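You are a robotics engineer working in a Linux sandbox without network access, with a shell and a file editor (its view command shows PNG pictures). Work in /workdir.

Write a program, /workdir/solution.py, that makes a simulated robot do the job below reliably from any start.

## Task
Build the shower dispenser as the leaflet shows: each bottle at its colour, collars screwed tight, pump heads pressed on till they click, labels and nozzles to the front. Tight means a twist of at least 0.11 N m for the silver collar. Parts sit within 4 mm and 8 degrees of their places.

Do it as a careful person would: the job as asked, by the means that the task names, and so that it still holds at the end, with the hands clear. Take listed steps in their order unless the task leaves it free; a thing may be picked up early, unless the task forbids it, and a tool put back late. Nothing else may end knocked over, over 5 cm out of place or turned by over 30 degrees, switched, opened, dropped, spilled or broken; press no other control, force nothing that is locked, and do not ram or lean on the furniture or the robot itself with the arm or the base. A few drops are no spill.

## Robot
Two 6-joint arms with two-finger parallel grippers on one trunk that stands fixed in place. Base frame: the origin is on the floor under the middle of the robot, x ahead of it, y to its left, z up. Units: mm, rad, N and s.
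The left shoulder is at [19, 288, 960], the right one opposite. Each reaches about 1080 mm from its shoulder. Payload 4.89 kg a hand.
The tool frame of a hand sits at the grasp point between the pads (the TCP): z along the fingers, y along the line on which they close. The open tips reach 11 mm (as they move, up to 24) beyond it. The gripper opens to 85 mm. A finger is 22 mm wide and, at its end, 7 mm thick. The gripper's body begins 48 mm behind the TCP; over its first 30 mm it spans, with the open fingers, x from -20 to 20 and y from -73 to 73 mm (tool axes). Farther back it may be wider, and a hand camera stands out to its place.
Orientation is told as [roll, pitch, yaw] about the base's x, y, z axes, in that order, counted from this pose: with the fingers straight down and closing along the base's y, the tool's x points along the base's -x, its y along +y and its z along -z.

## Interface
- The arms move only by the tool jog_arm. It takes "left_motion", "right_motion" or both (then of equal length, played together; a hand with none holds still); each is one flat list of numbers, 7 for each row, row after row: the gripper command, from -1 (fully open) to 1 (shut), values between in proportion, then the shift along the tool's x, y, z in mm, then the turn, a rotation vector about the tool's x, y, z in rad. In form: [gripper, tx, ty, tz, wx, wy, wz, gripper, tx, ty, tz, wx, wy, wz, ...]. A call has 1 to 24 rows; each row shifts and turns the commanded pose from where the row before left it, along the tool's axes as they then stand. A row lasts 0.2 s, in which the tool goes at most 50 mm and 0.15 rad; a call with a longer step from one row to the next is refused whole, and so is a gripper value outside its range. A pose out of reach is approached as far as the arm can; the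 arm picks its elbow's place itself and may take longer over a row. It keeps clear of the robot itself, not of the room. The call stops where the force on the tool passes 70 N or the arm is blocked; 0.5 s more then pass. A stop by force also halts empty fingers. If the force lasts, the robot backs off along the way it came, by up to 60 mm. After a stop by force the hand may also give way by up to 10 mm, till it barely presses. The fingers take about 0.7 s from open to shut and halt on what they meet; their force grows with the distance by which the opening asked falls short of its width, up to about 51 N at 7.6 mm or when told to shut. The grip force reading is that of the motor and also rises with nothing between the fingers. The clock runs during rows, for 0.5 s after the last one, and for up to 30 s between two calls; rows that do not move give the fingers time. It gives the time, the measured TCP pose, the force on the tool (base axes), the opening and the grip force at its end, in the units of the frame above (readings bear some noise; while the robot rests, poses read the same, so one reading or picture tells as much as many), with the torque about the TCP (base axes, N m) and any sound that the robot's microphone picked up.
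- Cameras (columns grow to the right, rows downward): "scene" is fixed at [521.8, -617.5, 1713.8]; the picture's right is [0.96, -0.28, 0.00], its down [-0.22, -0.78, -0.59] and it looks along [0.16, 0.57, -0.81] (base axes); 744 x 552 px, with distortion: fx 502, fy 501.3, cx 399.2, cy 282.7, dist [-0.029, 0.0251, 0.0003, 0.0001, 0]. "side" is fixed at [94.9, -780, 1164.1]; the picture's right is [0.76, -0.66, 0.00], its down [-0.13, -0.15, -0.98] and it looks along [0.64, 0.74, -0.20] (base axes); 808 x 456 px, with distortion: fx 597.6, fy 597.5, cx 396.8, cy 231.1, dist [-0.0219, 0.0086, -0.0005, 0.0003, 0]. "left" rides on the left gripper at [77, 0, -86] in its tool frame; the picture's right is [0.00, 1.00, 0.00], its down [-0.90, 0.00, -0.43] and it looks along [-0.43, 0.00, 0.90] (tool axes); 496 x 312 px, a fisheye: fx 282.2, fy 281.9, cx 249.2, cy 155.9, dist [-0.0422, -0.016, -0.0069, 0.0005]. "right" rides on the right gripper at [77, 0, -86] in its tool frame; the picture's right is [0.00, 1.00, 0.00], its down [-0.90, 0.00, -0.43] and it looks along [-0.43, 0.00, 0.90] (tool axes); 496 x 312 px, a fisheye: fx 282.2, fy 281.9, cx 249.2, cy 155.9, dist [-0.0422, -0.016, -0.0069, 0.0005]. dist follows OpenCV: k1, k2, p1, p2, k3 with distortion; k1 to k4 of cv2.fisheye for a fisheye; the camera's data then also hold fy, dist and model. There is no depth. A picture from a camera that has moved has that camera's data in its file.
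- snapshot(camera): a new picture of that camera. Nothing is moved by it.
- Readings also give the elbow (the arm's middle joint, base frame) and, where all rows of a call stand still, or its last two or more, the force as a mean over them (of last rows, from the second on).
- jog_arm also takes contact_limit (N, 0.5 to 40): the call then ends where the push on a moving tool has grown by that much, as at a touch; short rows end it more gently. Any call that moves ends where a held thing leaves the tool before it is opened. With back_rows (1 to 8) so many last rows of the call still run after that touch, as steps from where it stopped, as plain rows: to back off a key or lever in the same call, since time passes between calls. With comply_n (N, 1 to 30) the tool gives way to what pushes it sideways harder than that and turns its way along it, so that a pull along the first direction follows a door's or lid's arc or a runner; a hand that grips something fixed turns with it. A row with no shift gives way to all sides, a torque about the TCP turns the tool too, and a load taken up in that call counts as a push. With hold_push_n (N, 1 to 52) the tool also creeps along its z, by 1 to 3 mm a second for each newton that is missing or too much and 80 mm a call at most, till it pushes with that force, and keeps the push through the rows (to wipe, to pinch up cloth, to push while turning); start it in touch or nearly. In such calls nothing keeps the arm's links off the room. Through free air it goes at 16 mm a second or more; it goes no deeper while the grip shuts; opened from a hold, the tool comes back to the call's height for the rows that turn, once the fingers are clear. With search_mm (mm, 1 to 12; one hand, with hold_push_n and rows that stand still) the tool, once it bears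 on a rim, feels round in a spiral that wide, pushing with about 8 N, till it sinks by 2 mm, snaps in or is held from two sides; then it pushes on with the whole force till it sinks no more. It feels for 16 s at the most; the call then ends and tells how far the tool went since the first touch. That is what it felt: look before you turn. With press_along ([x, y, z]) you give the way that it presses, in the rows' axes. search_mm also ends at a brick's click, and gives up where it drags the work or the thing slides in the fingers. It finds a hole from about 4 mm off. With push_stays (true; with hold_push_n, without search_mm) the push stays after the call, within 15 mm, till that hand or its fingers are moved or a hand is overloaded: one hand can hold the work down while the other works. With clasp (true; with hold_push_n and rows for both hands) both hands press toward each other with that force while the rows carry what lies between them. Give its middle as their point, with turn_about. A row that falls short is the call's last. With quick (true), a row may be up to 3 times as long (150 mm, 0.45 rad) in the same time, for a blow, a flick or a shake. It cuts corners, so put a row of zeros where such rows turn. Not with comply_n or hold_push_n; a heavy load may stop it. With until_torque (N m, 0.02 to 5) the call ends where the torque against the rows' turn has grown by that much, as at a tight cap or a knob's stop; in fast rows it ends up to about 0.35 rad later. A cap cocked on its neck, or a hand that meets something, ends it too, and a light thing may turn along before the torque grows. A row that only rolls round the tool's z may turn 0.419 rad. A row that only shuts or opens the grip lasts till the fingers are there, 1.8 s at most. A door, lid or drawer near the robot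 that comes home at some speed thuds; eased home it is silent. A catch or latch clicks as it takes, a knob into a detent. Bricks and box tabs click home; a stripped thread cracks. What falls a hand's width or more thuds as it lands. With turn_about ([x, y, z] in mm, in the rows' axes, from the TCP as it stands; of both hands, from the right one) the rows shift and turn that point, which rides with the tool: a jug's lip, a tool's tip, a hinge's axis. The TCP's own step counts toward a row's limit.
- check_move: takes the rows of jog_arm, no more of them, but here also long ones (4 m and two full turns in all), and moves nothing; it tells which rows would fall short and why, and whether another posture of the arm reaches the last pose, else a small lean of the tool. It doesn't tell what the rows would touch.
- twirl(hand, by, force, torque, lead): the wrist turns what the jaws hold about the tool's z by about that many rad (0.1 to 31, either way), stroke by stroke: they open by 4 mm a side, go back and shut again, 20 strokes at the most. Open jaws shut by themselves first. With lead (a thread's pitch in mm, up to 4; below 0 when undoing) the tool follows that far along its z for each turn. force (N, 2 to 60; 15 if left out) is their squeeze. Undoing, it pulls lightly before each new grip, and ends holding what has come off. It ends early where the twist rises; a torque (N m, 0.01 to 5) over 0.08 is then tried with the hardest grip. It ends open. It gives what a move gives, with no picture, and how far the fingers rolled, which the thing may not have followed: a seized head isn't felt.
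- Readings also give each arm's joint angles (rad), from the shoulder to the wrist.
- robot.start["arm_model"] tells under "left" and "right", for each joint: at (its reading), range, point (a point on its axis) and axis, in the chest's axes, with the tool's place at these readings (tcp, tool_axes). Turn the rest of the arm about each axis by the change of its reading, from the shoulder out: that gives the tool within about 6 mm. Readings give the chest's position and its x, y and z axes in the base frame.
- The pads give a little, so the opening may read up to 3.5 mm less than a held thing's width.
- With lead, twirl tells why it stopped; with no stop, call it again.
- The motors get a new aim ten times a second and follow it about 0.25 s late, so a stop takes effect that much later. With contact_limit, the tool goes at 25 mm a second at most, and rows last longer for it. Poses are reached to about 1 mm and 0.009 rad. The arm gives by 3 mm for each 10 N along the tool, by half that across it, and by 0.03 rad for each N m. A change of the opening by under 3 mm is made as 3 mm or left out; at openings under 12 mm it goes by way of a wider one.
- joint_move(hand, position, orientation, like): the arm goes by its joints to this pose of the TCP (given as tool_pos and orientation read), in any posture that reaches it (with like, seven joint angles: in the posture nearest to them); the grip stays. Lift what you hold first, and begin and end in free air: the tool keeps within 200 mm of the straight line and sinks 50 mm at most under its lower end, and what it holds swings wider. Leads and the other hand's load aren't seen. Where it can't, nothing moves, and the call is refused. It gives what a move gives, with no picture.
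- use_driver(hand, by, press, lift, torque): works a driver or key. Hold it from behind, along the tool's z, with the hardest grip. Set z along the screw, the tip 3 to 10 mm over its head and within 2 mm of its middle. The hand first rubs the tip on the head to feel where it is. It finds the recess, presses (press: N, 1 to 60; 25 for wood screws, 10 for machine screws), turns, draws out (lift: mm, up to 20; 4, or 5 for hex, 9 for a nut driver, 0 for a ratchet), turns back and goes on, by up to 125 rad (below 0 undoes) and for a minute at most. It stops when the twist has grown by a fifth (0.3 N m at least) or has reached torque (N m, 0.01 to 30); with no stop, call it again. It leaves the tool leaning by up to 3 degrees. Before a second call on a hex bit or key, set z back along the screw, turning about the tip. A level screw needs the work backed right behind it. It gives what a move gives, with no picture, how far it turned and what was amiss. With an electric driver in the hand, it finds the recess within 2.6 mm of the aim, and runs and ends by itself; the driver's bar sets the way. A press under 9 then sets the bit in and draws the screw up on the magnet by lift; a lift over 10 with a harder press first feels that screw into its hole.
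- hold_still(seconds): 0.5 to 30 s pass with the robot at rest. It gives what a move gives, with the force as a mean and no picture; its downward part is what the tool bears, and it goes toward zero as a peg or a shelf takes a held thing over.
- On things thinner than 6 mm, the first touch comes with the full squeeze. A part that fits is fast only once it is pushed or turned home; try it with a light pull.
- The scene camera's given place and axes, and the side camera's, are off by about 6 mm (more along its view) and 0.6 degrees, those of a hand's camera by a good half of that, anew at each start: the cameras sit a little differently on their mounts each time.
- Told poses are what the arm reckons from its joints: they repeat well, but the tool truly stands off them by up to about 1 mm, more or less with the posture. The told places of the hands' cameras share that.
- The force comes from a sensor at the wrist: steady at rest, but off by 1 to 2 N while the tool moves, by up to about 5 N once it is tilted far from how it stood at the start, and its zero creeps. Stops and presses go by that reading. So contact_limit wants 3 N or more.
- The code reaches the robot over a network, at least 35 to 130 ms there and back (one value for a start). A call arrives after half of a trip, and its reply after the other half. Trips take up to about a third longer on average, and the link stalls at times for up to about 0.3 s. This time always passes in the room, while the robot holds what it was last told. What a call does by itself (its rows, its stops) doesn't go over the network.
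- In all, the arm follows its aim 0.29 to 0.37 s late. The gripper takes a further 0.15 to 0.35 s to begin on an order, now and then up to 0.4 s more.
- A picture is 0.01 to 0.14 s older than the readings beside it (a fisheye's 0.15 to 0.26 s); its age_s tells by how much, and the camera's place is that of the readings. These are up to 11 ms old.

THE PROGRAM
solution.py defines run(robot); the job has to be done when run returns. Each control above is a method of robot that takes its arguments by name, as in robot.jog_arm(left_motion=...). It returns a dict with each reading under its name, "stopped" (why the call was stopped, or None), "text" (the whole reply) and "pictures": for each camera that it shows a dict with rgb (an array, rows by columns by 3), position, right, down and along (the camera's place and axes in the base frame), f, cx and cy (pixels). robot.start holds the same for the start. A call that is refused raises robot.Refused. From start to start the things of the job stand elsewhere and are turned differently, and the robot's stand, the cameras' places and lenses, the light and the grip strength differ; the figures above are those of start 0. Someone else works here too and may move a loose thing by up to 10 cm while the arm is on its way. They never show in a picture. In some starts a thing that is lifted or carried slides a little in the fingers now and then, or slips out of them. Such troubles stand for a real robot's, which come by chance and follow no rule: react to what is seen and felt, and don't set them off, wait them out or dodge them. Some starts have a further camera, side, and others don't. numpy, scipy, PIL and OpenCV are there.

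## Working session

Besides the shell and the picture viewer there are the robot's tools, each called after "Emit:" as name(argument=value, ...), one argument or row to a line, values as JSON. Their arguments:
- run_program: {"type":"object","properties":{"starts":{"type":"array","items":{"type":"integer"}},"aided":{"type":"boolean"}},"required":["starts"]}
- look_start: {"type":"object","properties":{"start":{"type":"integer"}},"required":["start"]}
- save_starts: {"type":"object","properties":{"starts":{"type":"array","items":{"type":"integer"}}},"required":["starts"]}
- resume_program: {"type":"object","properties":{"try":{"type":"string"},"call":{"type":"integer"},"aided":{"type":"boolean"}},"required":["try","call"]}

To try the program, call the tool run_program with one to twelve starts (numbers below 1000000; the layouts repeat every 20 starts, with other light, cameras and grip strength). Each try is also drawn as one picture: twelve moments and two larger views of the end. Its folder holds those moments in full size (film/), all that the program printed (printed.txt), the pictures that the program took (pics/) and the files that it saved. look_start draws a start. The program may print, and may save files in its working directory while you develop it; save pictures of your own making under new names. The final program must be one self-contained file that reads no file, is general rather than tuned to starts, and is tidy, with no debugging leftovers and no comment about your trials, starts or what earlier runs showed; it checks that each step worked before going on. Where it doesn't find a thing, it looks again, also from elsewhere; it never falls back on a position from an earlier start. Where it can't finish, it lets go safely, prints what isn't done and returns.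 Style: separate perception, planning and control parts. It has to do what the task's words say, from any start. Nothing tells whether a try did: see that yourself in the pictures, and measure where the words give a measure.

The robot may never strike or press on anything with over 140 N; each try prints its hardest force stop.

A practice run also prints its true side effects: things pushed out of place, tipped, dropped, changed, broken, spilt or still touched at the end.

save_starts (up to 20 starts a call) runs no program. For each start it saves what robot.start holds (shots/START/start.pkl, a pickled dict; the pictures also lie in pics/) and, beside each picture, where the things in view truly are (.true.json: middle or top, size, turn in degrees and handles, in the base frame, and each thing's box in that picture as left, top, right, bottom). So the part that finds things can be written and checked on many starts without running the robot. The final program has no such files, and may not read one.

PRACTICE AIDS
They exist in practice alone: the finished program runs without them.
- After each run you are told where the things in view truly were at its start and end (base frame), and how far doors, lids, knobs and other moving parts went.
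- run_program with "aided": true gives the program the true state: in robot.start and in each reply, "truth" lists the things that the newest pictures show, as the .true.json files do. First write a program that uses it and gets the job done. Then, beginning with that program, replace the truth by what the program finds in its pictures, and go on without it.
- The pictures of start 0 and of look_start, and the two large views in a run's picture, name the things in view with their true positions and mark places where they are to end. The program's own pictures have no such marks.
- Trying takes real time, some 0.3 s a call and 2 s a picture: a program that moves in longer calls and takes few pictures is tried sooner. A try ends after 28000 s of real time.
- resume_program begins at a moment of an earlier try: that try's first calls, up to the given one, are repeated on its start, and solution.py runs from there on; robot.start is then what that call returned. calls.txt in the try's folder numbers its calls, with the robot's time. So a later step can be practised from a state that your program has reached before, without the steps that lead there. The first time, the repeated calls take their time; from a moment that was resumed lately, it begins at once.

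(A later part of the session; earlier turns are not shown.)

Emit:
run_program(
  starts=[157,163,141,168,143,117,148,121,135,171],
  aided=true,
)

```text
start 157: the program ran to its end; ended at 1003 s after 463 calls; force stops 0; side effects: none; picture: runs/025_start157/film.png
truly, at the start (base frame, mm): dispenser caddy middle [680.0, 73.0, 857.0], turned -75.0 degrees; green shampoo bottle middle [731.0, 290.0, 899.0], turned -92.0 degrees; white pump middle [747.0, -115.0, 906.0], turned -90.0 degrees; purple conditioner bottle middle [737.0, 450.0, 899.0], turned -92.0 degrees; white pump middle [747.0, -195.0, 906.0], turned -90.0 degrees; orange body wash bottle middle [734.0, 370.0, 899.0], turned -92.0 degrees; white pump middle [747.0, -275.0, 906.0], turned -90.0 degrees; black lock plate middle [644.0, 373.0, 857.0], turned -92.0 degrees; silver collar middle [690.0, -116.0, 855.0], turned -90.0 degrees; black pump head middle [630.0, -117.0, 856.0], turned 0.0 degrees; silver collar middle [690.0, -196.0, 855.0], turned -90.0 degrees; black pump head middle [630.0, -197.0, 856.0], turned 0.0 degrees; silver collar middle [690.0, -276.0, 855.0], turned -90.0 degrees; black pump head middle [623.0, -268.0, 856.0], turned 67.0 degrees; bottle board middle [694.0, 371.0, 846.0], turned -92.0 degrees; pump board middle [685.0, -196.0, 878.0], turned -90.0 degrees
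truly, at the end (base frame, mm): dispenser caddy middle [660.0, 70.0, 857.0], turned -90.0 degrees; green shampoo bottle middle [660.0, 130.0, 901.0], turned -93.0 degrees; white pump middle [660.0, 130.0, 921.0], turned -96.0 degrees; purple conditioner bottle middle [660.0, 70.0, 901.0], turned -93.0 degrees; white pump middle [660.0, 70.0, 921.0], turned -101.0 degrees; orange body wash bottle middle [660.0, 10.0, 901.0], turned -93.0 degrees; white pump middle [660.0, 10.0, 921.0], turned -93.0 degrees; black lock plate middle [659.0, 71.0, 935.0], turned -90.0 degrees; silver collar middle [660.0, 130.0, 950.0], turned -96.0 degrees; black pump head middle [649.0, 130.0, 978.0], turned -89.0 degrees; silver collar middle [660.0, 70.0, 950.0], turned -91.0 degrees; black pump head middle [649.0, 70.0, 978.0], turned -89.0 degrees; silver collar middle [660.0, 10.0, 950.0], turned -90.0 degrees; black pump head middle [642.0, -50.0, 849.0], turned -65.0 degrees; bottle board middle [694.0, 371.0, 846.0], turned -92.0 degrees; pump board middle [688.0, -198.0, 878.0], turned -90.0 degrees
truly, parts that move: make-up drawer slides from 0 (shut) to 360 (open) mm: 0 at the start, 0 to 0 on the way, 0 at the end; UV steriliser start button slides from 0 (shut) to 2 (open) mm: -0 at the start, -0 to -0 on the way, -0 at the end; UV steriliser lid turns from 0 (shut) to 105 (open) degrees: -0 at the start, -0 to -0 on the way, -0 at the end; wax pot's bail turns from 0 (shut) to 180 (open) degrees: -0 at the start, -0 to -0 on the way, -0 at the end; steamer nozzle turns from 0 (shut) to 30 (open) degrees: -0 at the start, -0 to -0 on the way, -0 at the end; nail drawer slides from 0 (shut) to 360 (open) mm: 0 at the start, 0 to 0 on the way, 0 at the end
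t 1003 pics 97 real 1523
head@675+264 ok; head@939+56 FAIL the pump head or its place can't be got

start 163: the program ran to its end; ended at 1864 s after 850 calls; force stops 0; side effects: none; picture: runs/025_start163/film.png
truly, at the start (base frame, mm): dispenser caddy middle [652.0, 107.0, 857.0], turned -114.0 degrees; green shampoo bottle middle [680.0, 323.0, 899.0], turned -91.0 degrees; white pump middle [697.0, -75.0, 906.0], turned -90.0 degrees; purple conditioner bottle middle [682.0, 483.0, 899.0], turned -91.0 degrees; white pump middle [697.0, -155.0, 906.0], turned -90.0 degrees; orange body wash bottle middle [681.0, 403.0, 899.0], turned -91.0 degrees; white pump middle [697.0, -235.0, 906.0], turned -90.0 degrees; black lock plate middle [591.0, 404.0, 857.0], turned -91.0 degrees; silver collar middle [640.0, -75.0, 855.0], turned -90.0 degrees; black pump head middle [580.0, -76.0, 856.0], turned 0.0 degrees; silver collar middle [640.0, -155.0, 855.0], turned -90.0 degrees; black pump head middle [580.0, -156.0, 856.0], turned 0.0 degrees; silver collar middle [640.0, -235.0, 855.0], turned -90.0 degrees; black pump head middle [580.0, -236.0, 856.0], turned 0.0 degrees; pump board middle [635.0, -155.0, 878.0], turned -90.0 degrees; wax pot's bail middle [825.0, -330.0, 899.0], turned to -0.0 degrees (shut 0.0, open 180.0)
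truly, at the end (base frame, mm): dispenser caddy middle [612.0, 116.0, 857.0], turned -90.0 degrees; green shampoo bottle middle [613.0, 177.0, 901.0], turned -93.0 degrees; white pump middle [613.0, 176.0, 921.0], turned -92.0 degrees; purple conditioner bottle middle [588.0, 118.0, 899.0], turned -90.0 degrees; white pump middle [612.0, 57.0, 921.0], turned -97.0 degrees; orange body wash bottle middle [612.0, 56.0, 901.0], turned -93.0 degrees; white pump middle [697.0, -235.0, 906.0], turned -90.0 degrees; black lock plate middle [591.0, 404.0, 857.0], turned -91.0 degrees; silver collar middle [613.0, 177.0, 950.0], turned -90.0 degrees; black pump head middle [602.0, 176.0, 978.0], turned -90.0 degrees; silver collar middle [612.0, 56.0, 950.0], turned -92.0 degrees; black pump head middle [539.0, 118.0, 847.0], turned 122.0 degrees; silver collar middle [640.0, -235.0, 855.0], turned -90.0 degrees; black pump head middle [580.0, -236.0, 856.0], turned 0.0 degrees; bottle board middle [641.0, 404.0, 846.0], turned -91.0 degrees; UV steriliser start button middle [794.0, 400.0, 868.0], slid to -0.0 (shut 0.0, open 2.0)
truly, parts that move: wax pot's bail turns from 0 (shut) to 180 (open) degrees: -0 at the start, -0 to -0 on the way, -0 at the end; UV steriliser start button slides from 0 (shut) to 2 (open) mm: -0 at the start, -0 to -0 on the way, -0 at the end; UV steriliser lid turns from 0 (shut) to 105 (open) degrees: -0 at the start, -0 to -0 on the way, -0 at the end; nail drawer slides from 0 (shut) to 360 (open) mm: 0 at the start, 0 to 0 on the way, 0 at the end
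t 1864 pics 308 real 2247
bottle@178+414 FAIL no purple bottle was found; head@838+335 ok; head@1172+684 FAIL a pump head could not be built in

start 141: the program ran to its end; ended at 2335 s after 1096 calls; force stops 0; side effects: sd top on the floor; sd pump on the floor; sd plate on the floor; picture: runs/025_start141/film.png
truly, at the start (base frame, mm): dispenser caddy middle [723.0, 110.0, 857.0], turned -96.0 degrees; green shampoo bottle middle [793.0, 347.0, 899.0], turned -89.0 degrees; white pump middle [807.0, -79.0, 906.0], turned -96.0 degrees; purple conditioner bottle middle [789.0, 507.0, 899.0], turned -89.0 degrees; white pump middle [798.0, -158.0, 906.0], turned -96.0 degrees; orange body wash bottle middle [791.0, 427.0, 899.0], turned -89.0 degrees; white pump middle [790.0, -238.0, 906.0], turned -96.0 degrees; black lock plate middle [701.0, 425.0, 857.0], turned -89.0 degrees; silver collar middle [751.0, -73.0, 855.0], turned -96.0 degrees; black pump head middle [691.0, -67.0, 856.0], turned -6.0 degrees; silver collar middle [742.0, -152.0, 855.0], turned -96.0 degrees; black pump head middle [682.0, -147.0, 856.0], turned -6.0 degrees; silver collar middle [733.0, -232.0, 855.0], turned -96.0 degrees; black pump head middle [673.0, -226.0, 856.0], turned -6.0 degrees; pump board middle [737.0, -151.0, 878.0], turned -96.0 degrees; wax pot's bail middle [925.0, -330.0, 899.0], turned to -0.0 degrees (shut 0.0, open 180.0)
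truly, at the end (base frame, mm): dispenser caddy middle [679.0, 99.0, 857.0], turned -86.0 degrees; green shampoo bottle middle [675.0, 159.0, 901.0], turned -89.0 degrees; white pump middle [674.0, 159.0, 921.0], turned -109.0 degrees; purple conditioner bottle middle [679.0, 99.0, 901.0], turned -83.0 degrees; white pump middle [306.0, 21.0, 7.0], turned 69.0 degrees; orange body wash bottle middle [684.0, 39.0, 901.0], turned -86.0 degrees; white pump middle [678.0, 100.0, 921.0], turned -83.0 degrees; black lock plate middle [251.0, -117.0, 34.0], turned 122.0 degrees; silver collar middle [675.0, 159.0, 950.0], turned -98.0 degrees; black pump head middle [304.0, 32.0, 12.0], turned 73.0 degrees; silver collar middle [731.0, -92.0, 862.0], turned 22.0 degrees; black pump head middle [663.0, 158.0, 978.0], turned -85.0 degrees; silver collar middle [662.0, -105.0, 854.0], turned -99.0 degrees; black pump head middle [708.0, -226.0, 856.0], turned -2.0 degrees; bottle board middle [751.0, 426.0, 846.0], turned -89.0 degrees
truly, parts that move: wax pot's bail turns from 0 (shut) to 180 (open) degrees: -0 at the start, -0 to -0 on the way, -0 at the end; UV steriliser start button slides from 0 (shut) to 2 (open) mm: -0 at the start, -0 to -0 on the way, -0 at the end; UV steriliser lid turns from 0 (shut) to 105 (open) degrees: -0 at the start, -0 to -0 on the way, -0 at the end; steamer nozzle turns from 0 (shut) to 30 (open) degrees: -0 at the start, -0 to -0 on the way, -0 at the end; nail drawer slides from 0 (shut) to 360 (open) mm: 0 at the start, 0 to 0 on the way, 0 at the end; electric nail buffer power button slides from 0 (shut) to 2 (open) mm: -0 at the start, -0 to -0 on the way, -0 at the end
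t 2335 pics 395 real 3231
bottle@178+27 ok; plate@205+374 FAIL no lock plate was found; pump@665+140 ok; pump@805+193 FAIL no pump was found; collar@1128+920 FAIL no collar was found

start 168: the program ran to its end; ended at 999 s after 482 calls; force stops 0; side effects: none; picture: runs/025_start168/film.png
truly, at the start (base frame, mm): dispenser caddy middle [638.0, -41.0, 857.0], turned -175.0 degrees; green shampoo bottle middle [691.0, 239.0, 899.0], turned -89.0 degrees; white pump middle [705.0, -160.0, 906.0], turned -87.0 degrees; purple conditioner bottle middle [680.0, 417.0, 899.0], turned -136.0 degrees; white pump middle [710.0, -240.0, 906.0], turned -87.0 degrees; orange body wash bottle middle [690.0, 319.0, 899.0], turned -89.0 degrees; white pump middle [715.0, -320.0, 906.0], turned -87.0 degrees; black lock plate middle [600.0, 318.0, 857.0], turned -89.0 degrees; silver collar middle [648.0, -164.0, 855.0], turned -87.0 degrees; black pump head middle [589.0, -168.0, 856.0], turned 3.0 degrees; silver collar middle [653.0, -244.0, 855.0], turned -87.0 degrees; black pump head middle [593.0, -248.0, 856.0], turned 3.0 degrees; silver collar middle [658.0, -323.0, 855.0], turned -87.0 degrees; black pump head middle [598.0, -328.0, 856.0], turned 3.0 degrees; pump board middle [648.0, -244.0, 878.0], turned -87.0 degrees; bottle board middle [650.0, 318.0, 846.0], turned -89.0 degrees
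truly, at the end (base frame, mm): dispenser caddy middle [629.0, 37.0, 857.0], turned -90.0 degrees; green shampoo bottle middle [630.0, 96.0, 901.0], turned -91.0 degrees; white pump middle [629.0, 97.0, 921.0], turned -82.0 degrees; purple conditioner bottle middle [630.0, 37.0, 901.0], turned -92.0 degrees; white pump middle [629.0, 36.0, 921.0], turned -114.0 degrees; orange body wash bottle middle [629.0, -23.0, 901.0], turned -93.0 degrees; white pump middle [629.0, -24.0, 921.0], turned -87.0 degrees; black lock plate middle [629.0, 37.0, 935.0], turned -90.0 degrees; silver collar middle [630.0, 96.0, 950.0], turned -85.0 degrees; black pump head middle [618.0, 96.0, 978.0], turned -90.0 degrees; silver collar middle [630.0, 37.0, 950.0], turned -85.0 degrees; black pump head middle [618.0, 36.0, 978.0], turned -90.0 degrees; silver collar middle [629.0, -23.0, 950.0], turned -86.0 degrees; black pump head middle [618.0, -24.0, 978.0], turned -90.0 degrees; bottle board middle [650.0, 318.0, 846.0], turned -89.0 degrees; pump board middle [648.0, -244.0, 878.0], turned -87.0 degrees
truly, parts that move: UV steriliser start button slides from 0 (shut) to 2 (open) mm: -0 at the start, -0 to -0 on the way, -0 at the end; make-up drawer slides from 0 (shut) to 360 (open) mm: 0 at the start, 0 to 0 on the way, 0 at the end; UV steriliser lid turns from 0 (shut) to 105 (open) degrees: -0 at the start, -0 to -0 on the way, -0 at the end; wax pot's bail turns from 0 (shut) to 180 (open) degrees: -0 at the start, -0 to -0 on the way, -0 at the end; steamer nozzle turns from 0 (shut) to 30 (open) degrees: -0 at the start, -0 to -0 on the way, -0 at the end; nail drawer slides from 0 (shut) to 360 (open) mm: 0 at the start, 0 to 0 on the way, 0 at the end
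t 999 pics 99 real 1538
pump@279+24 ok; head@625+104 ok; head@781+212 ok

start 143: the program ran to its end; ended at 1147 s after 550 calls; force stops 0; side effects: none; picture: runs/025_start143/film.png
truly, at the start (base frame, mm): dispenser caddy middle [652.0, 107.0, 857.0], turned -114.0 degrees; green shampoo bottle middle [680.0, 323.0, 899.0], turned -91.0 degrees; white pump middle [697.0, -75.0, 906.0], turned -90.0 degrees; purple conditioner bottle middle [682.0, 483.0, 899.0], turned -91.0 degrees; white pump middle [697.0, -155.0, 906.0], turned -90.0 degrees; orange body wash bottle middle [681.0, 403.0, 899.0], turned -91.0 degrees; white pump middle [697.0, -235.0, 906.0], turned -90.0 degrees; black lock plate middle [591.0, 405.0, 857.0], turned -91.0 degrees; silver collar middle [640.0, -75.0, 855.0], turned -90.0 degrees; black pump head middle [580.0, -76.0, 856.0], turned 0.0 degrees; silver collar middle [640.0, -155.0, 855.0], turned -90.0 degrees; black pump head middle [580.0, -156.0, 856.0], turned 0.0 degrees; silver collar middle [640.0, -235.0, 855.0], turned -90.0 degrees; black pump head middle [580.0, -236.0, 856.0], turned 0.0 degrees; pump board middle [635.0, -155.0, 878.0], turned -90.0 degrees; bottle board middle [641.0, 404.0, 846.0], turned -91.0 degrees
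truly, at the end (base frame, mm): dispenser caddy middle [614.0, 117.0, 857.0], turned -90.0 degrees; green shampoo bottle middle [614.0, 177.0, 901.0], turned -93.0 degrees; white pump middle [614.0, 178.0, 921.0], turned -95.0 degrees; purple conditioner bottle middle [614.0, 117.0, 901.0], turned -93.0 degrees; white pump middle [614.0, 117.0, 921.0], turned -88.0 degrees; orange body wash bottle middle [614.0, 57.0, 901.0], turned -92.0 degrees; white pump middle [614.0, 56.0, 921.0], turned -87.0 degrees; black lock plate middle [613.0, 118.0, 935.0], turned -90.0 degrees; silver collar middle [614.0, 177.0, 950.0], turned -90.0 degrees; black pump head middle [602.0, 178.0, 978.0], turned -91.0 degrees; silver collar middle [614.0, 117.0, 950.0], turned -92.0 degrees; black pump head middle [602.0, 117.0, 978.0], turned -90.0 degrees; silver collar middle [614.0, 57.0, 950.0], turned -92.0 degrees; black pump head middle [603.0, 56.0, 978.0], turned -89.0 degrees; bottle board middle [641.0, 404.0, 846.0], turned -91.0 degrees; UV steriliser start button middle [793.0, 400.0, 868.0], slid to -0.0 (shut 0.0, open 2.0)
truly, parts that move: UV steriliser start button slides from 0 (shut) to 2 (open) mm: -0 at the start, -0 to -0 on the way, -0 at the end; UV steriliser lid turns from 0 (shut) to 105 (open) degrees: -0 at the start, -0 to -0 on the way, -0 at the end; wax pot's bail turns from 0 (shut) to 180 (open) degrees: -0 at the start, -0 to -0 on the way, -0 at the end; nail drawer slides from 0 (shut) to 360 (open) mm: 0 at the start, 0 to 0 on the way, 0 at the end
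t 1147 pics 125 real 1715
head@604+438 ok

start 117: the program ran to its end; ended at 1298 s after 593 calls; force stops 0; side effects: none; picture: runs/025_start117/film.png
truly, at the start (base frame, mm): dispenser caddy middle [680.0, 73.0, 857.0], turned -75.0 degrees; green shampoo bottle middle [731.0, 290.0, 899.0], turned -92.0 degrees; white pump middle [747.0, -115.0, 906.0], turned -90.0 degrees; purple conditioner bottle middle [737.0, 450.0, 899.0], turned -92.0 degrees; white pump middle [747.0, -195.0, 906.0], turned -90.0 degrees; orange body wash bottle middle [734.0, 370.0, 899.0], turned -92.0 degrees; white pump middle [747.0, -275.0, 906.0], turned -90.0 degrees; black lock plate middle [644.0, 373.0, 857.0], turned -92.0 degrees; silver collar middle [690.0, -116.0, 855.0], turned -90.0 degrees; black pump head middle [630.0, -117.0, 856.0], turned 0.0 degrees; silver collar middle [690.0, -196.0, 855.0], turned -90.0 degrees; black pump head middle [630.0, -197.0, 856.0], turned 0.0 degrees; silver collar middle [690.0, -276.0, 855.0], turned -90.0 degrees; black pump head middle [623.0, -268.0, 856.0], turned 67.0 degrees; pump board middle [685.0, -196.0, 878.0], turned -90.0 degrees; bottle board middle [694.0, 371.0, 846.0], turned -92.0 degrees
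truly, at the end (base frame, mm): dispenser caddy middle [722.0, 71.0, 857.0], turned -88.0 degrees; green shampoo bottle middle [719.0, 131.0, 901.0], turned -89.0 degrees; white pump middle [719.0, 130.0, 921.0], turned -89.0 degrees; purple conditioner bottle middle [722.0, 71.0, 901.0], turned -88.0 degrees; white pump middle [721.0, 70.0, 921.0], turned -81.0 degrees; orange body wash bottle middle [725.0, 11.0, 901.0], turned -90.0 degrees; white pump middle [726.0, 11.0, 921.0], turned -90.0 degrees; black lock plate middle [723.0, 71.0, 935.0], turned -86.0 degrees; silver collar middle [719.0, 131.0, 950.0], turned -85.0 degrees; black pump head middle [203.0, -37.0, 56.0], turned 63.0 degrees; silver collar middle [722.0, 71.0, 950.0], turned -87.0 degrees; black pump head middle [708.0, 129.0, 978.0], turned -84.0 degrees; silver collar middle [725.0, 11.0, 950.0], turned -91.0 degrees; black pump head middle [710.0, 69.0, 978.0], turned -87.0 degrees; bottle board middle [694.0, 371.0, 846.0], turned -92.0 degrees; pump board middle [685.0, -196.0, 878.0], turned -90.0 degrees
truly, parts that move: UV steriliser start button slides from 0 (shut) to 2 (open) mm: -0 at the start, -0 to -0 on the way, -0 at the end; UV steriliser lid turns from 0 (shut) to 105 (open) degrees: -0 at the start, -0 to -0 on the way, -0 at the end; wax pot's bail turns from 0 (shut) to 180 (open) degrees: -0 at the start, -0 to -0 on the way, -0 at the end; steamer nozzle turns from 0 (shut) to 30 (open) degrees: -0 at the start, -0 to -0 on the way, -0 at the end; nail drawer slides from 0 (shut) to 360 (open) mm: 0 at the start, 0 to 0 on the way, 0 at the end
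t 1298 pics 162 real 2209
bottle@111+31 ok; pump@255+24 ok; head@606+208 ok; head@988+302 FAIL no pump head was found

start 148: the program ran to its end; ended at 1030 s after 429 calls; force stops 0; side effects: none; picture: runs/025_start148/film.png
truly, at the start (base frame, mm): dispenser caddy middle [638.0, -41.0, 857.0], turned -175.0 degrees; green shampoo bottle middle [691.0, 239.0, 899.0], turned -89.0 degrees; white pump middle [705.0, -160.0, 906.0], turned -87.0 degrees; purple conditioner bottle middle [680.0, 417.0, 899.0], turned -136.0 degrees; white pump middle [710.0, -240.0, 906.0], turned -87.0 degrees; orange body wash bottle middle [690.0, 319.0, 899.0], turned -89.0 degrees; white pump middle [715.0, -320.0, 906.0], turned -87.0 degrees; black lock plate middle [600.0, 318.0, 857.0], turned -89.0 degrees; silver collar middle [648.0, -164.0, 855.0], turned -87.0 degrees; black pump head middle [589.0, -168.0, 856.0], turned 3.0 degrees; silver collar middle [653.0, -244.0, 855.0], turned -87.0 degrees; black pump head middle [593.0, -248.0, 856.0], turned 3.0 degrees; silver collar middle [658.0, -323.0, 855.0], turned -87.0 degrees; black pump head middle [598.0, -328.0, 856.0], turned 3.0 degrees; pump board middle [648.0, -244.0, 878.0], turned -87.0 degrees; bottle board middle [650.0, 318.0, 846.0], turned -89.0 degrees
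truly, at the end (base frame, mm): dispenser caddy middle [695.0, 38.0, 857.0], turned -94.0 degrees; green shampoo bottle middle [699.0, 98.0, 901.0], turned -97.0 degrees; white pump middle [698.0, 98.0, 921.0], turned -86.0 degrees; purple conditioner bottle middle [695.0, 39.0, 901.0], turned -94.0 degrees; white pump middle [734.0, -177.0, 848.0], turned 168.0 degrees; orange body wash bottle middle [645.0, -88.0, 866.0], turned -86.0 degrees; white pump middle [713.0, -320.0, 906.0], turned -91.0 degrees; black lock plate middle [600.0, 318.0, 857.0], turned -89.0 degrees; silver collar middle [699.0, 98.0, 950.0], turned -92.0 degrees; black pump head middle [687.0, 99.0, 978.0], turned -92.0 degrees; silver collar middle [653.0, -243.0, 855.0], turned -87.0 degrees; black pump head middle [593.0, -247.0, 856.0], turned 2.0 degrees; silver collar middle [656.0, -323.0, 855.0], turned -88.0 degrees; black pump head middle [597.0, -326.0, 856.0], turned 2.0 degrees; bottle board middle [650.0, 318.0, 846.0], turned -89.0 degrees; pump board middle [648.0, -243.0, 878.0], turned -88.0 degrees
truly, parts that move: wax pot's bail turns from 0 (shut) to 180 (open) degrees: -0 at the start, -0 to -0 on the way, -0 at the end; make-up drawer slides from 0 (shut) to 360 (open) mm: 0 at the start, 0 to 0 on the way, 0 at the end; UV steriliser start button slides from 0 (shut) to 2 (open) mm: -0 at the start, -0 to -0 on the way, -0 at the end; UV steriliser lid turns from 0 (shut) to 105 (open) degrees: -0 at the start, -0 to -0 on the way, -0 at the end; steamer nozzle turns from 0 (shut) to 30 (open) degrees: -0 at the start, -0 to -0 on the way, -0 at the end; heated roller set switch turns from 0 (shut) to 14 (open) degrees: -0 at the start, -0 to -0 on the way, -0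 at the end
t 1030 pics 149 real 1290
bottle@170+433 FAIL no orange bottle was found; pump@688+190 FAIL the pump or its place can't be got at

start 121: the program ran to its end; ended at 854 s after 429 calls; force stops 0; side effects: none; picture: runs/025_start121/film.png
truly, at the start (base frame, mm): dispenser caddy middle [723.0, 110.0, 857.0], turned -96.0 degrees; green shampoo bottle middle [793.0, 347.0, 899.0], turned -89.0 degrees; white pump middle [807.0, -79.0, 906.0], turned -96.0 degrees; purple conditioner bottle middle [789.0, 507.0, 899.0], turned -89.0 degrees; white pump middle [798.0, -158.0, 906.0], turned -96.0 degrees; orange body wash bottle middle [791.0, 427.0, 899.0], turned -89.0 degrees; white pump middle [790.0, -238.0, 906.0], turned -96.0 degrees; black lock plate middle [701.0, 425.0, 857.0], turned -89.0 degrees; silver collar middle [751.0, -73.0, 855.0], turned -96.0 degrees; black pump head middle [691.0, -67.0, 856.0], turned -6.0 degrees; silver collar middle [742.0, -152.0, 855.0], turned -96.0 degrees; black pump head middle [682.0, -147.0, 856.0], turned -6.0 degrees; silver collar middle [733.0, -232.0, 855.0], turned -96.0 degrees; black pump head middle [673.0, -226.0, 856.0], turned -6.0 degrees; bottle board middle [751.0, 426.0, 846.0], turned -89.0 degrees; pump board middle [737.0, -151.0, 878.0], turned -96.0 degrees
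truly, at the end (base frame, mm): dispenser caddy middle [675.0, 100.0, 857.0], turned -90.0 degrees; green shampoo bottle middle [674.0, 161.0, 901.0], turned -91.0 degrees; white pump middle [674.0, 160.0, 921.0], turned -100.0 degrees; purple conditioner bottle middle [675.0, 100.0, 901.0], turned -93.0 degrees; white pump middle [674.0, 100.0, 921.0], turned -93.0 degrees; orange body wash bottle middle [675.0, 40.0, 901.0], turned -93.0 degrees; white pump middle [675.0, 40.0, 921.0], turned -102.0 degrees; black lock plate middle [673.0, 101.0, 935.0], turned -90.0 degrees; silver collar middle [674.0, 161.0, 950.0], turned -91.0 degrees; black pump head middle [663.0, 160.0, 978.0], turned -89.0 degrees; silver collar middle [675.0, 100.0, 950.0], turned -95.0 degrees; black pump head middle [663.0, 100.0, 978.0], turned -89.0 degrees; silver collar middle [675.0, 40.0, 950.0], turned -94.0 degrees; black pump head middle [664.0, 40.0, 978.0], turned -89.0 degrees; bottle board middle [751.0, 426.0, 846.0], turned -89.0 degrees
truly, parts that move: UV steriliser start button slides from 0 (shut) to 2 (open) mm: -0 at the start, -0 to -0 on the way, -0 at the end; UV steriliser lid turns from 0 (shut) to 105 (open) degrees: -0 at the start, -0 to -0 on the way, -0 at the end; make-up drawer slides from 0 (shut) to 360 (open) mm: 0 at the start, 0 to 0 on the way, 0 at the end; wax pot's bail turns from 0 (shut) to 180 (open) degrees: -0 at the start, -0 to -0 on the way, -0 at the end; steamer nozzle turns from 0 (shut) to 30 (open) degrees: -0 at the start, -0 to -0 on the way, -0 at the end; nail drawer slides from 0 (shut) to 360 (open) mm: 0 at the start, 0 to 0 on the way, 0 at the end
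t 854 pics 86 real 1391
plate@214+78 ok; head@692+105 ok

start 135: the program ran to its end; ended at 1656 s after 748 calls; force stops 0; side effects: sd top on the floor; picture: runs/025_start135/film.png
truly, at the start (base frame, mm): dispenser caddy middle [681.0, -18.0, 857.0], turned -113.0 degrees; green shampoo bottle middle [721.0, 183.0, 899.0], turned -86.0 degrees; white pump middle [755.0, -213.0, 906.0], turned -93.0 degrees; purple conditioner bottle middle [709.0, 342.0, 899.0], turned -86.0 degrees; white pump middle [750.0, -293.0, 906.0], turned -93.0 degrees; orange body wash bottle middle [715.0, 263.0, 899.0], turned -86.0 degrees; white pump middle [745.0, -372.0, 906.0], turned -93.0 degrees; black lock plate middle [625.0, 256.0, 857.0], turned -86.0 degrees; silver collar middle [698.0, -209.0, 855.0], turned -93.0 degrees; black pump head middle [638.0, -207.0, 856.0], turned -3.0 degrees; silver collar middle [693.0, -289.0, 855.0], turned -93.0 degrees; black pump head middle [633.0, -287.0, 856.0], turned -3.0 degrees; silver collar middle [688.0, -369.0, 855.0], turned -93.0 degrees; black pump head middle [628.0, -366.0, 856.0], turned -3.0 degrees; pump board middle [688.0, -289.0, 878.0], turned -93.0 degrees; bottle board middle [675.0, 260.0, 846.0], turned -86.0 degrees
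truly, at the end (base frame, mm): dispenser caddy middle [726.0, -14.0, 857.0], turned -87.0 degrees; green shampoo bottle middle [722.0, 47.0, 901.0], turned -87.0 degrees; white pump middle [721.0, 46.0, 921.0], turned -87.0 degrees; purple conditioner bottle middle [726.0, -14.0, 901.0], turned -89.0 degrees; white pump middle [725.0, -15.0, 921.0], turned -100.0 degrees; orange body wash bottle middle [729.0, -74.0, 901.0], turned -90.0 degrees; white pump middle [729.0, -74.0, 921.0], turned -86.0 degrees; black lock plate middle [726.0, -13.0, 935.0], turned -87.0 degrees; silver collar middle [722.0, 47.0, 950.0], turned -92.0 degrees; black pump head middle [710.0, 45.0, 978.0], turned -83.0 degrees; silver collar middle [726.0, -14.0, 950.0], turned -89.0 degrees; black pump head middle [714.0, -16.0, 978.0], turned -85.0 degrees; silver collar middle [729.0, -74.0, 950.0], turned -90.0 degrees; black pump head middle [-65.0, 795.0, 10.0], turned 71.0 degrees; pump board middle [688.0, -289.0, 878.0], turned -93.0 degrees; bottle board middle [675.0, 260.0, 846.0], turned -86.0 degrees
truly, parts that move: make-up drawer slides from 0 (shut) to 360 (open) mm: 0 at the start, 0 to 0 on the way, 0 at the end; UV steriliser start button slides from 0 (shut) to 2 (open) mm: -0 at the start, -0 to -0 on the way, -0 at the end; wax pot's bail turns from 0 (shut) to 180 (open) degrees: -0 at the start, -0 to -0 on the way, -0 at the end; steamer nozzle turns from 0 (shut) to 30 (open) degrees: -0 at the start, -0 to -0 on the way, -0 at the end; nail drawer slides from 0 (shut) to 360 (open) mm: 0 at the start, 0 to 0 on the way, 0 at the end
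t 1656 pics 217 real 2270
head@649+472 ok; head@1173+471 FAIL no pump head was found

start 171: the program ran to its end; ended at 1181 s after 583 calls; force stops 0; side effects: none; picture: runs/025_start171/film.png
truly, at the start (base frame, mm): dispenser caddy middle [641.0, 120.0, 857.0], turned 141.0 degrees; green shampoo bottle middle [674.0, 316.0, 899.0], turned -91.0 degrees; white pump middle [699.0, -52.0, 906.0], turned -88.0 degrees; purple conditioner bottle middle [675.0, 476.0, 899.0], turned -91.0 degrees; white pump middle [703.0, -132.0, 906.0], turned -88.0 degrees; orange body wash bottle middle [675.0, 396.0, 899.0], turned -91.0 degrees; white pump middle [706.0, -212.0, 906.0], turned -88.0 degrees; black lock plate middle [585.0, 397.0, 857.0], turned -91.0 degrees; silver collar middle [643.0, -54.0, 855.0], turned -88.0 degrees; black pump head middle [583.0, -58.0, 856.0], turned 2.0 degrees; silver collar middle [646.0, -134.0, 855.0], turned -88.0 degrees; black pump head middle [584.0, -120.0, 856.0], turned 14.0 degrees; silver collar middle [649.0, -214.0, 855.0], turned -88.0 degrees; black pump head middle [576.0, -215.0, 856.0], turned 167.0 degrees; bottle board middle [635.0, 396.0, 846.0], turned -91.0 degrees; pump board middle [641.0, -135.0, 878.0], turned -88.0 degrees
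truly, at the end (base frame, mm): dispenser caddy middle [608.0, 124.0, 857.0], turned -90.0 degrees; green shampoo bottle middle [609.0, 184.0, 901.0], turned -93.0 degrees; white pump middle [608.0, 185.0, 921.0], turned -99.0 degrees; purple conditioner bottle middle [608.0, 124.0, 901.0], turned -92.0 degrees; white pump middle [609.0, 125.0, 921.0], turned -93.0 degrees; orange body wash bottle middle [608.0, 65.0, 901.0], turned -92.0 degrees; white pump middle [608.0, 65.0, 921.0], turned -96.0 degrees; black lock plate middle [608.0, 124.0, 935.0], turned -91.0 degrees; silver collar middle [609.0, 184.0, 950.0], turned -79.0 degrees; black pump head middle [597.0, 185.0, 978.0], turned -90.0 degrees; silver collar middle [608.0, 124.0, 950.0], turned -85.0 degrees; black pump head middle [597.0, 125.0, 978.0], turned -89.0 degrees; silver collar middle [608.0, 65.0, 950.0], turned -86.0 degrees; black pump head middle [597.0, 65.0, 978.0], turned -90.0 degrees; bottle board middle [635.0, 396.0, 846.0], turned -91.0 degrees; UV steriliser start button middle [793.0, 400.0, 868.0], slid to -0.0 (shut 0.0, open 2.0)
truly, parts that move: wax pot's bail turns from 0 (shut) to 180 (open) degrees: -0 at the start, -0 to -0 on the way, -0 at the end; UV steriliser start button slides from 0 (shut) to 2 (open) mm: -0 at the start, -0 to -0 on the way, -0 at the end; steamer nozzle turns from 0 (shut) to 30 (open) degrees: -0 at the start, -0 to -0 on the way, -0 at the end; nail drawer slides from 0 (shut) to 360 (open) mm: 0 at the start, 0 to 0 on the way, 0 at the end
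t 1181 pics 120 real 1862
```

```bash
cd /workdir && ls && wc -l src/*.py && cat build.sh
```

```text
build.sh
dev
pics
runs
shots
solution.py
src
start0
tr.py
v
   357 src/1_geometry.py
   431 src/2_perception.py
   422 src/3_planning.py
   303 src/4_control.py
   523 src/5_job.py
  2036 total
#!/bin/sh
# ./build.sh [dev [extra files]] -> solution.py
cd /workdir; cat src/[1-5]*.py > solution.py
if [ "$1" = dev ]; then shift; cat dev/harness.py "$@" >> solution.py; fi
python -c "import ast;ast.parse(open('solution.py').read())" && wc -l solution.py
```

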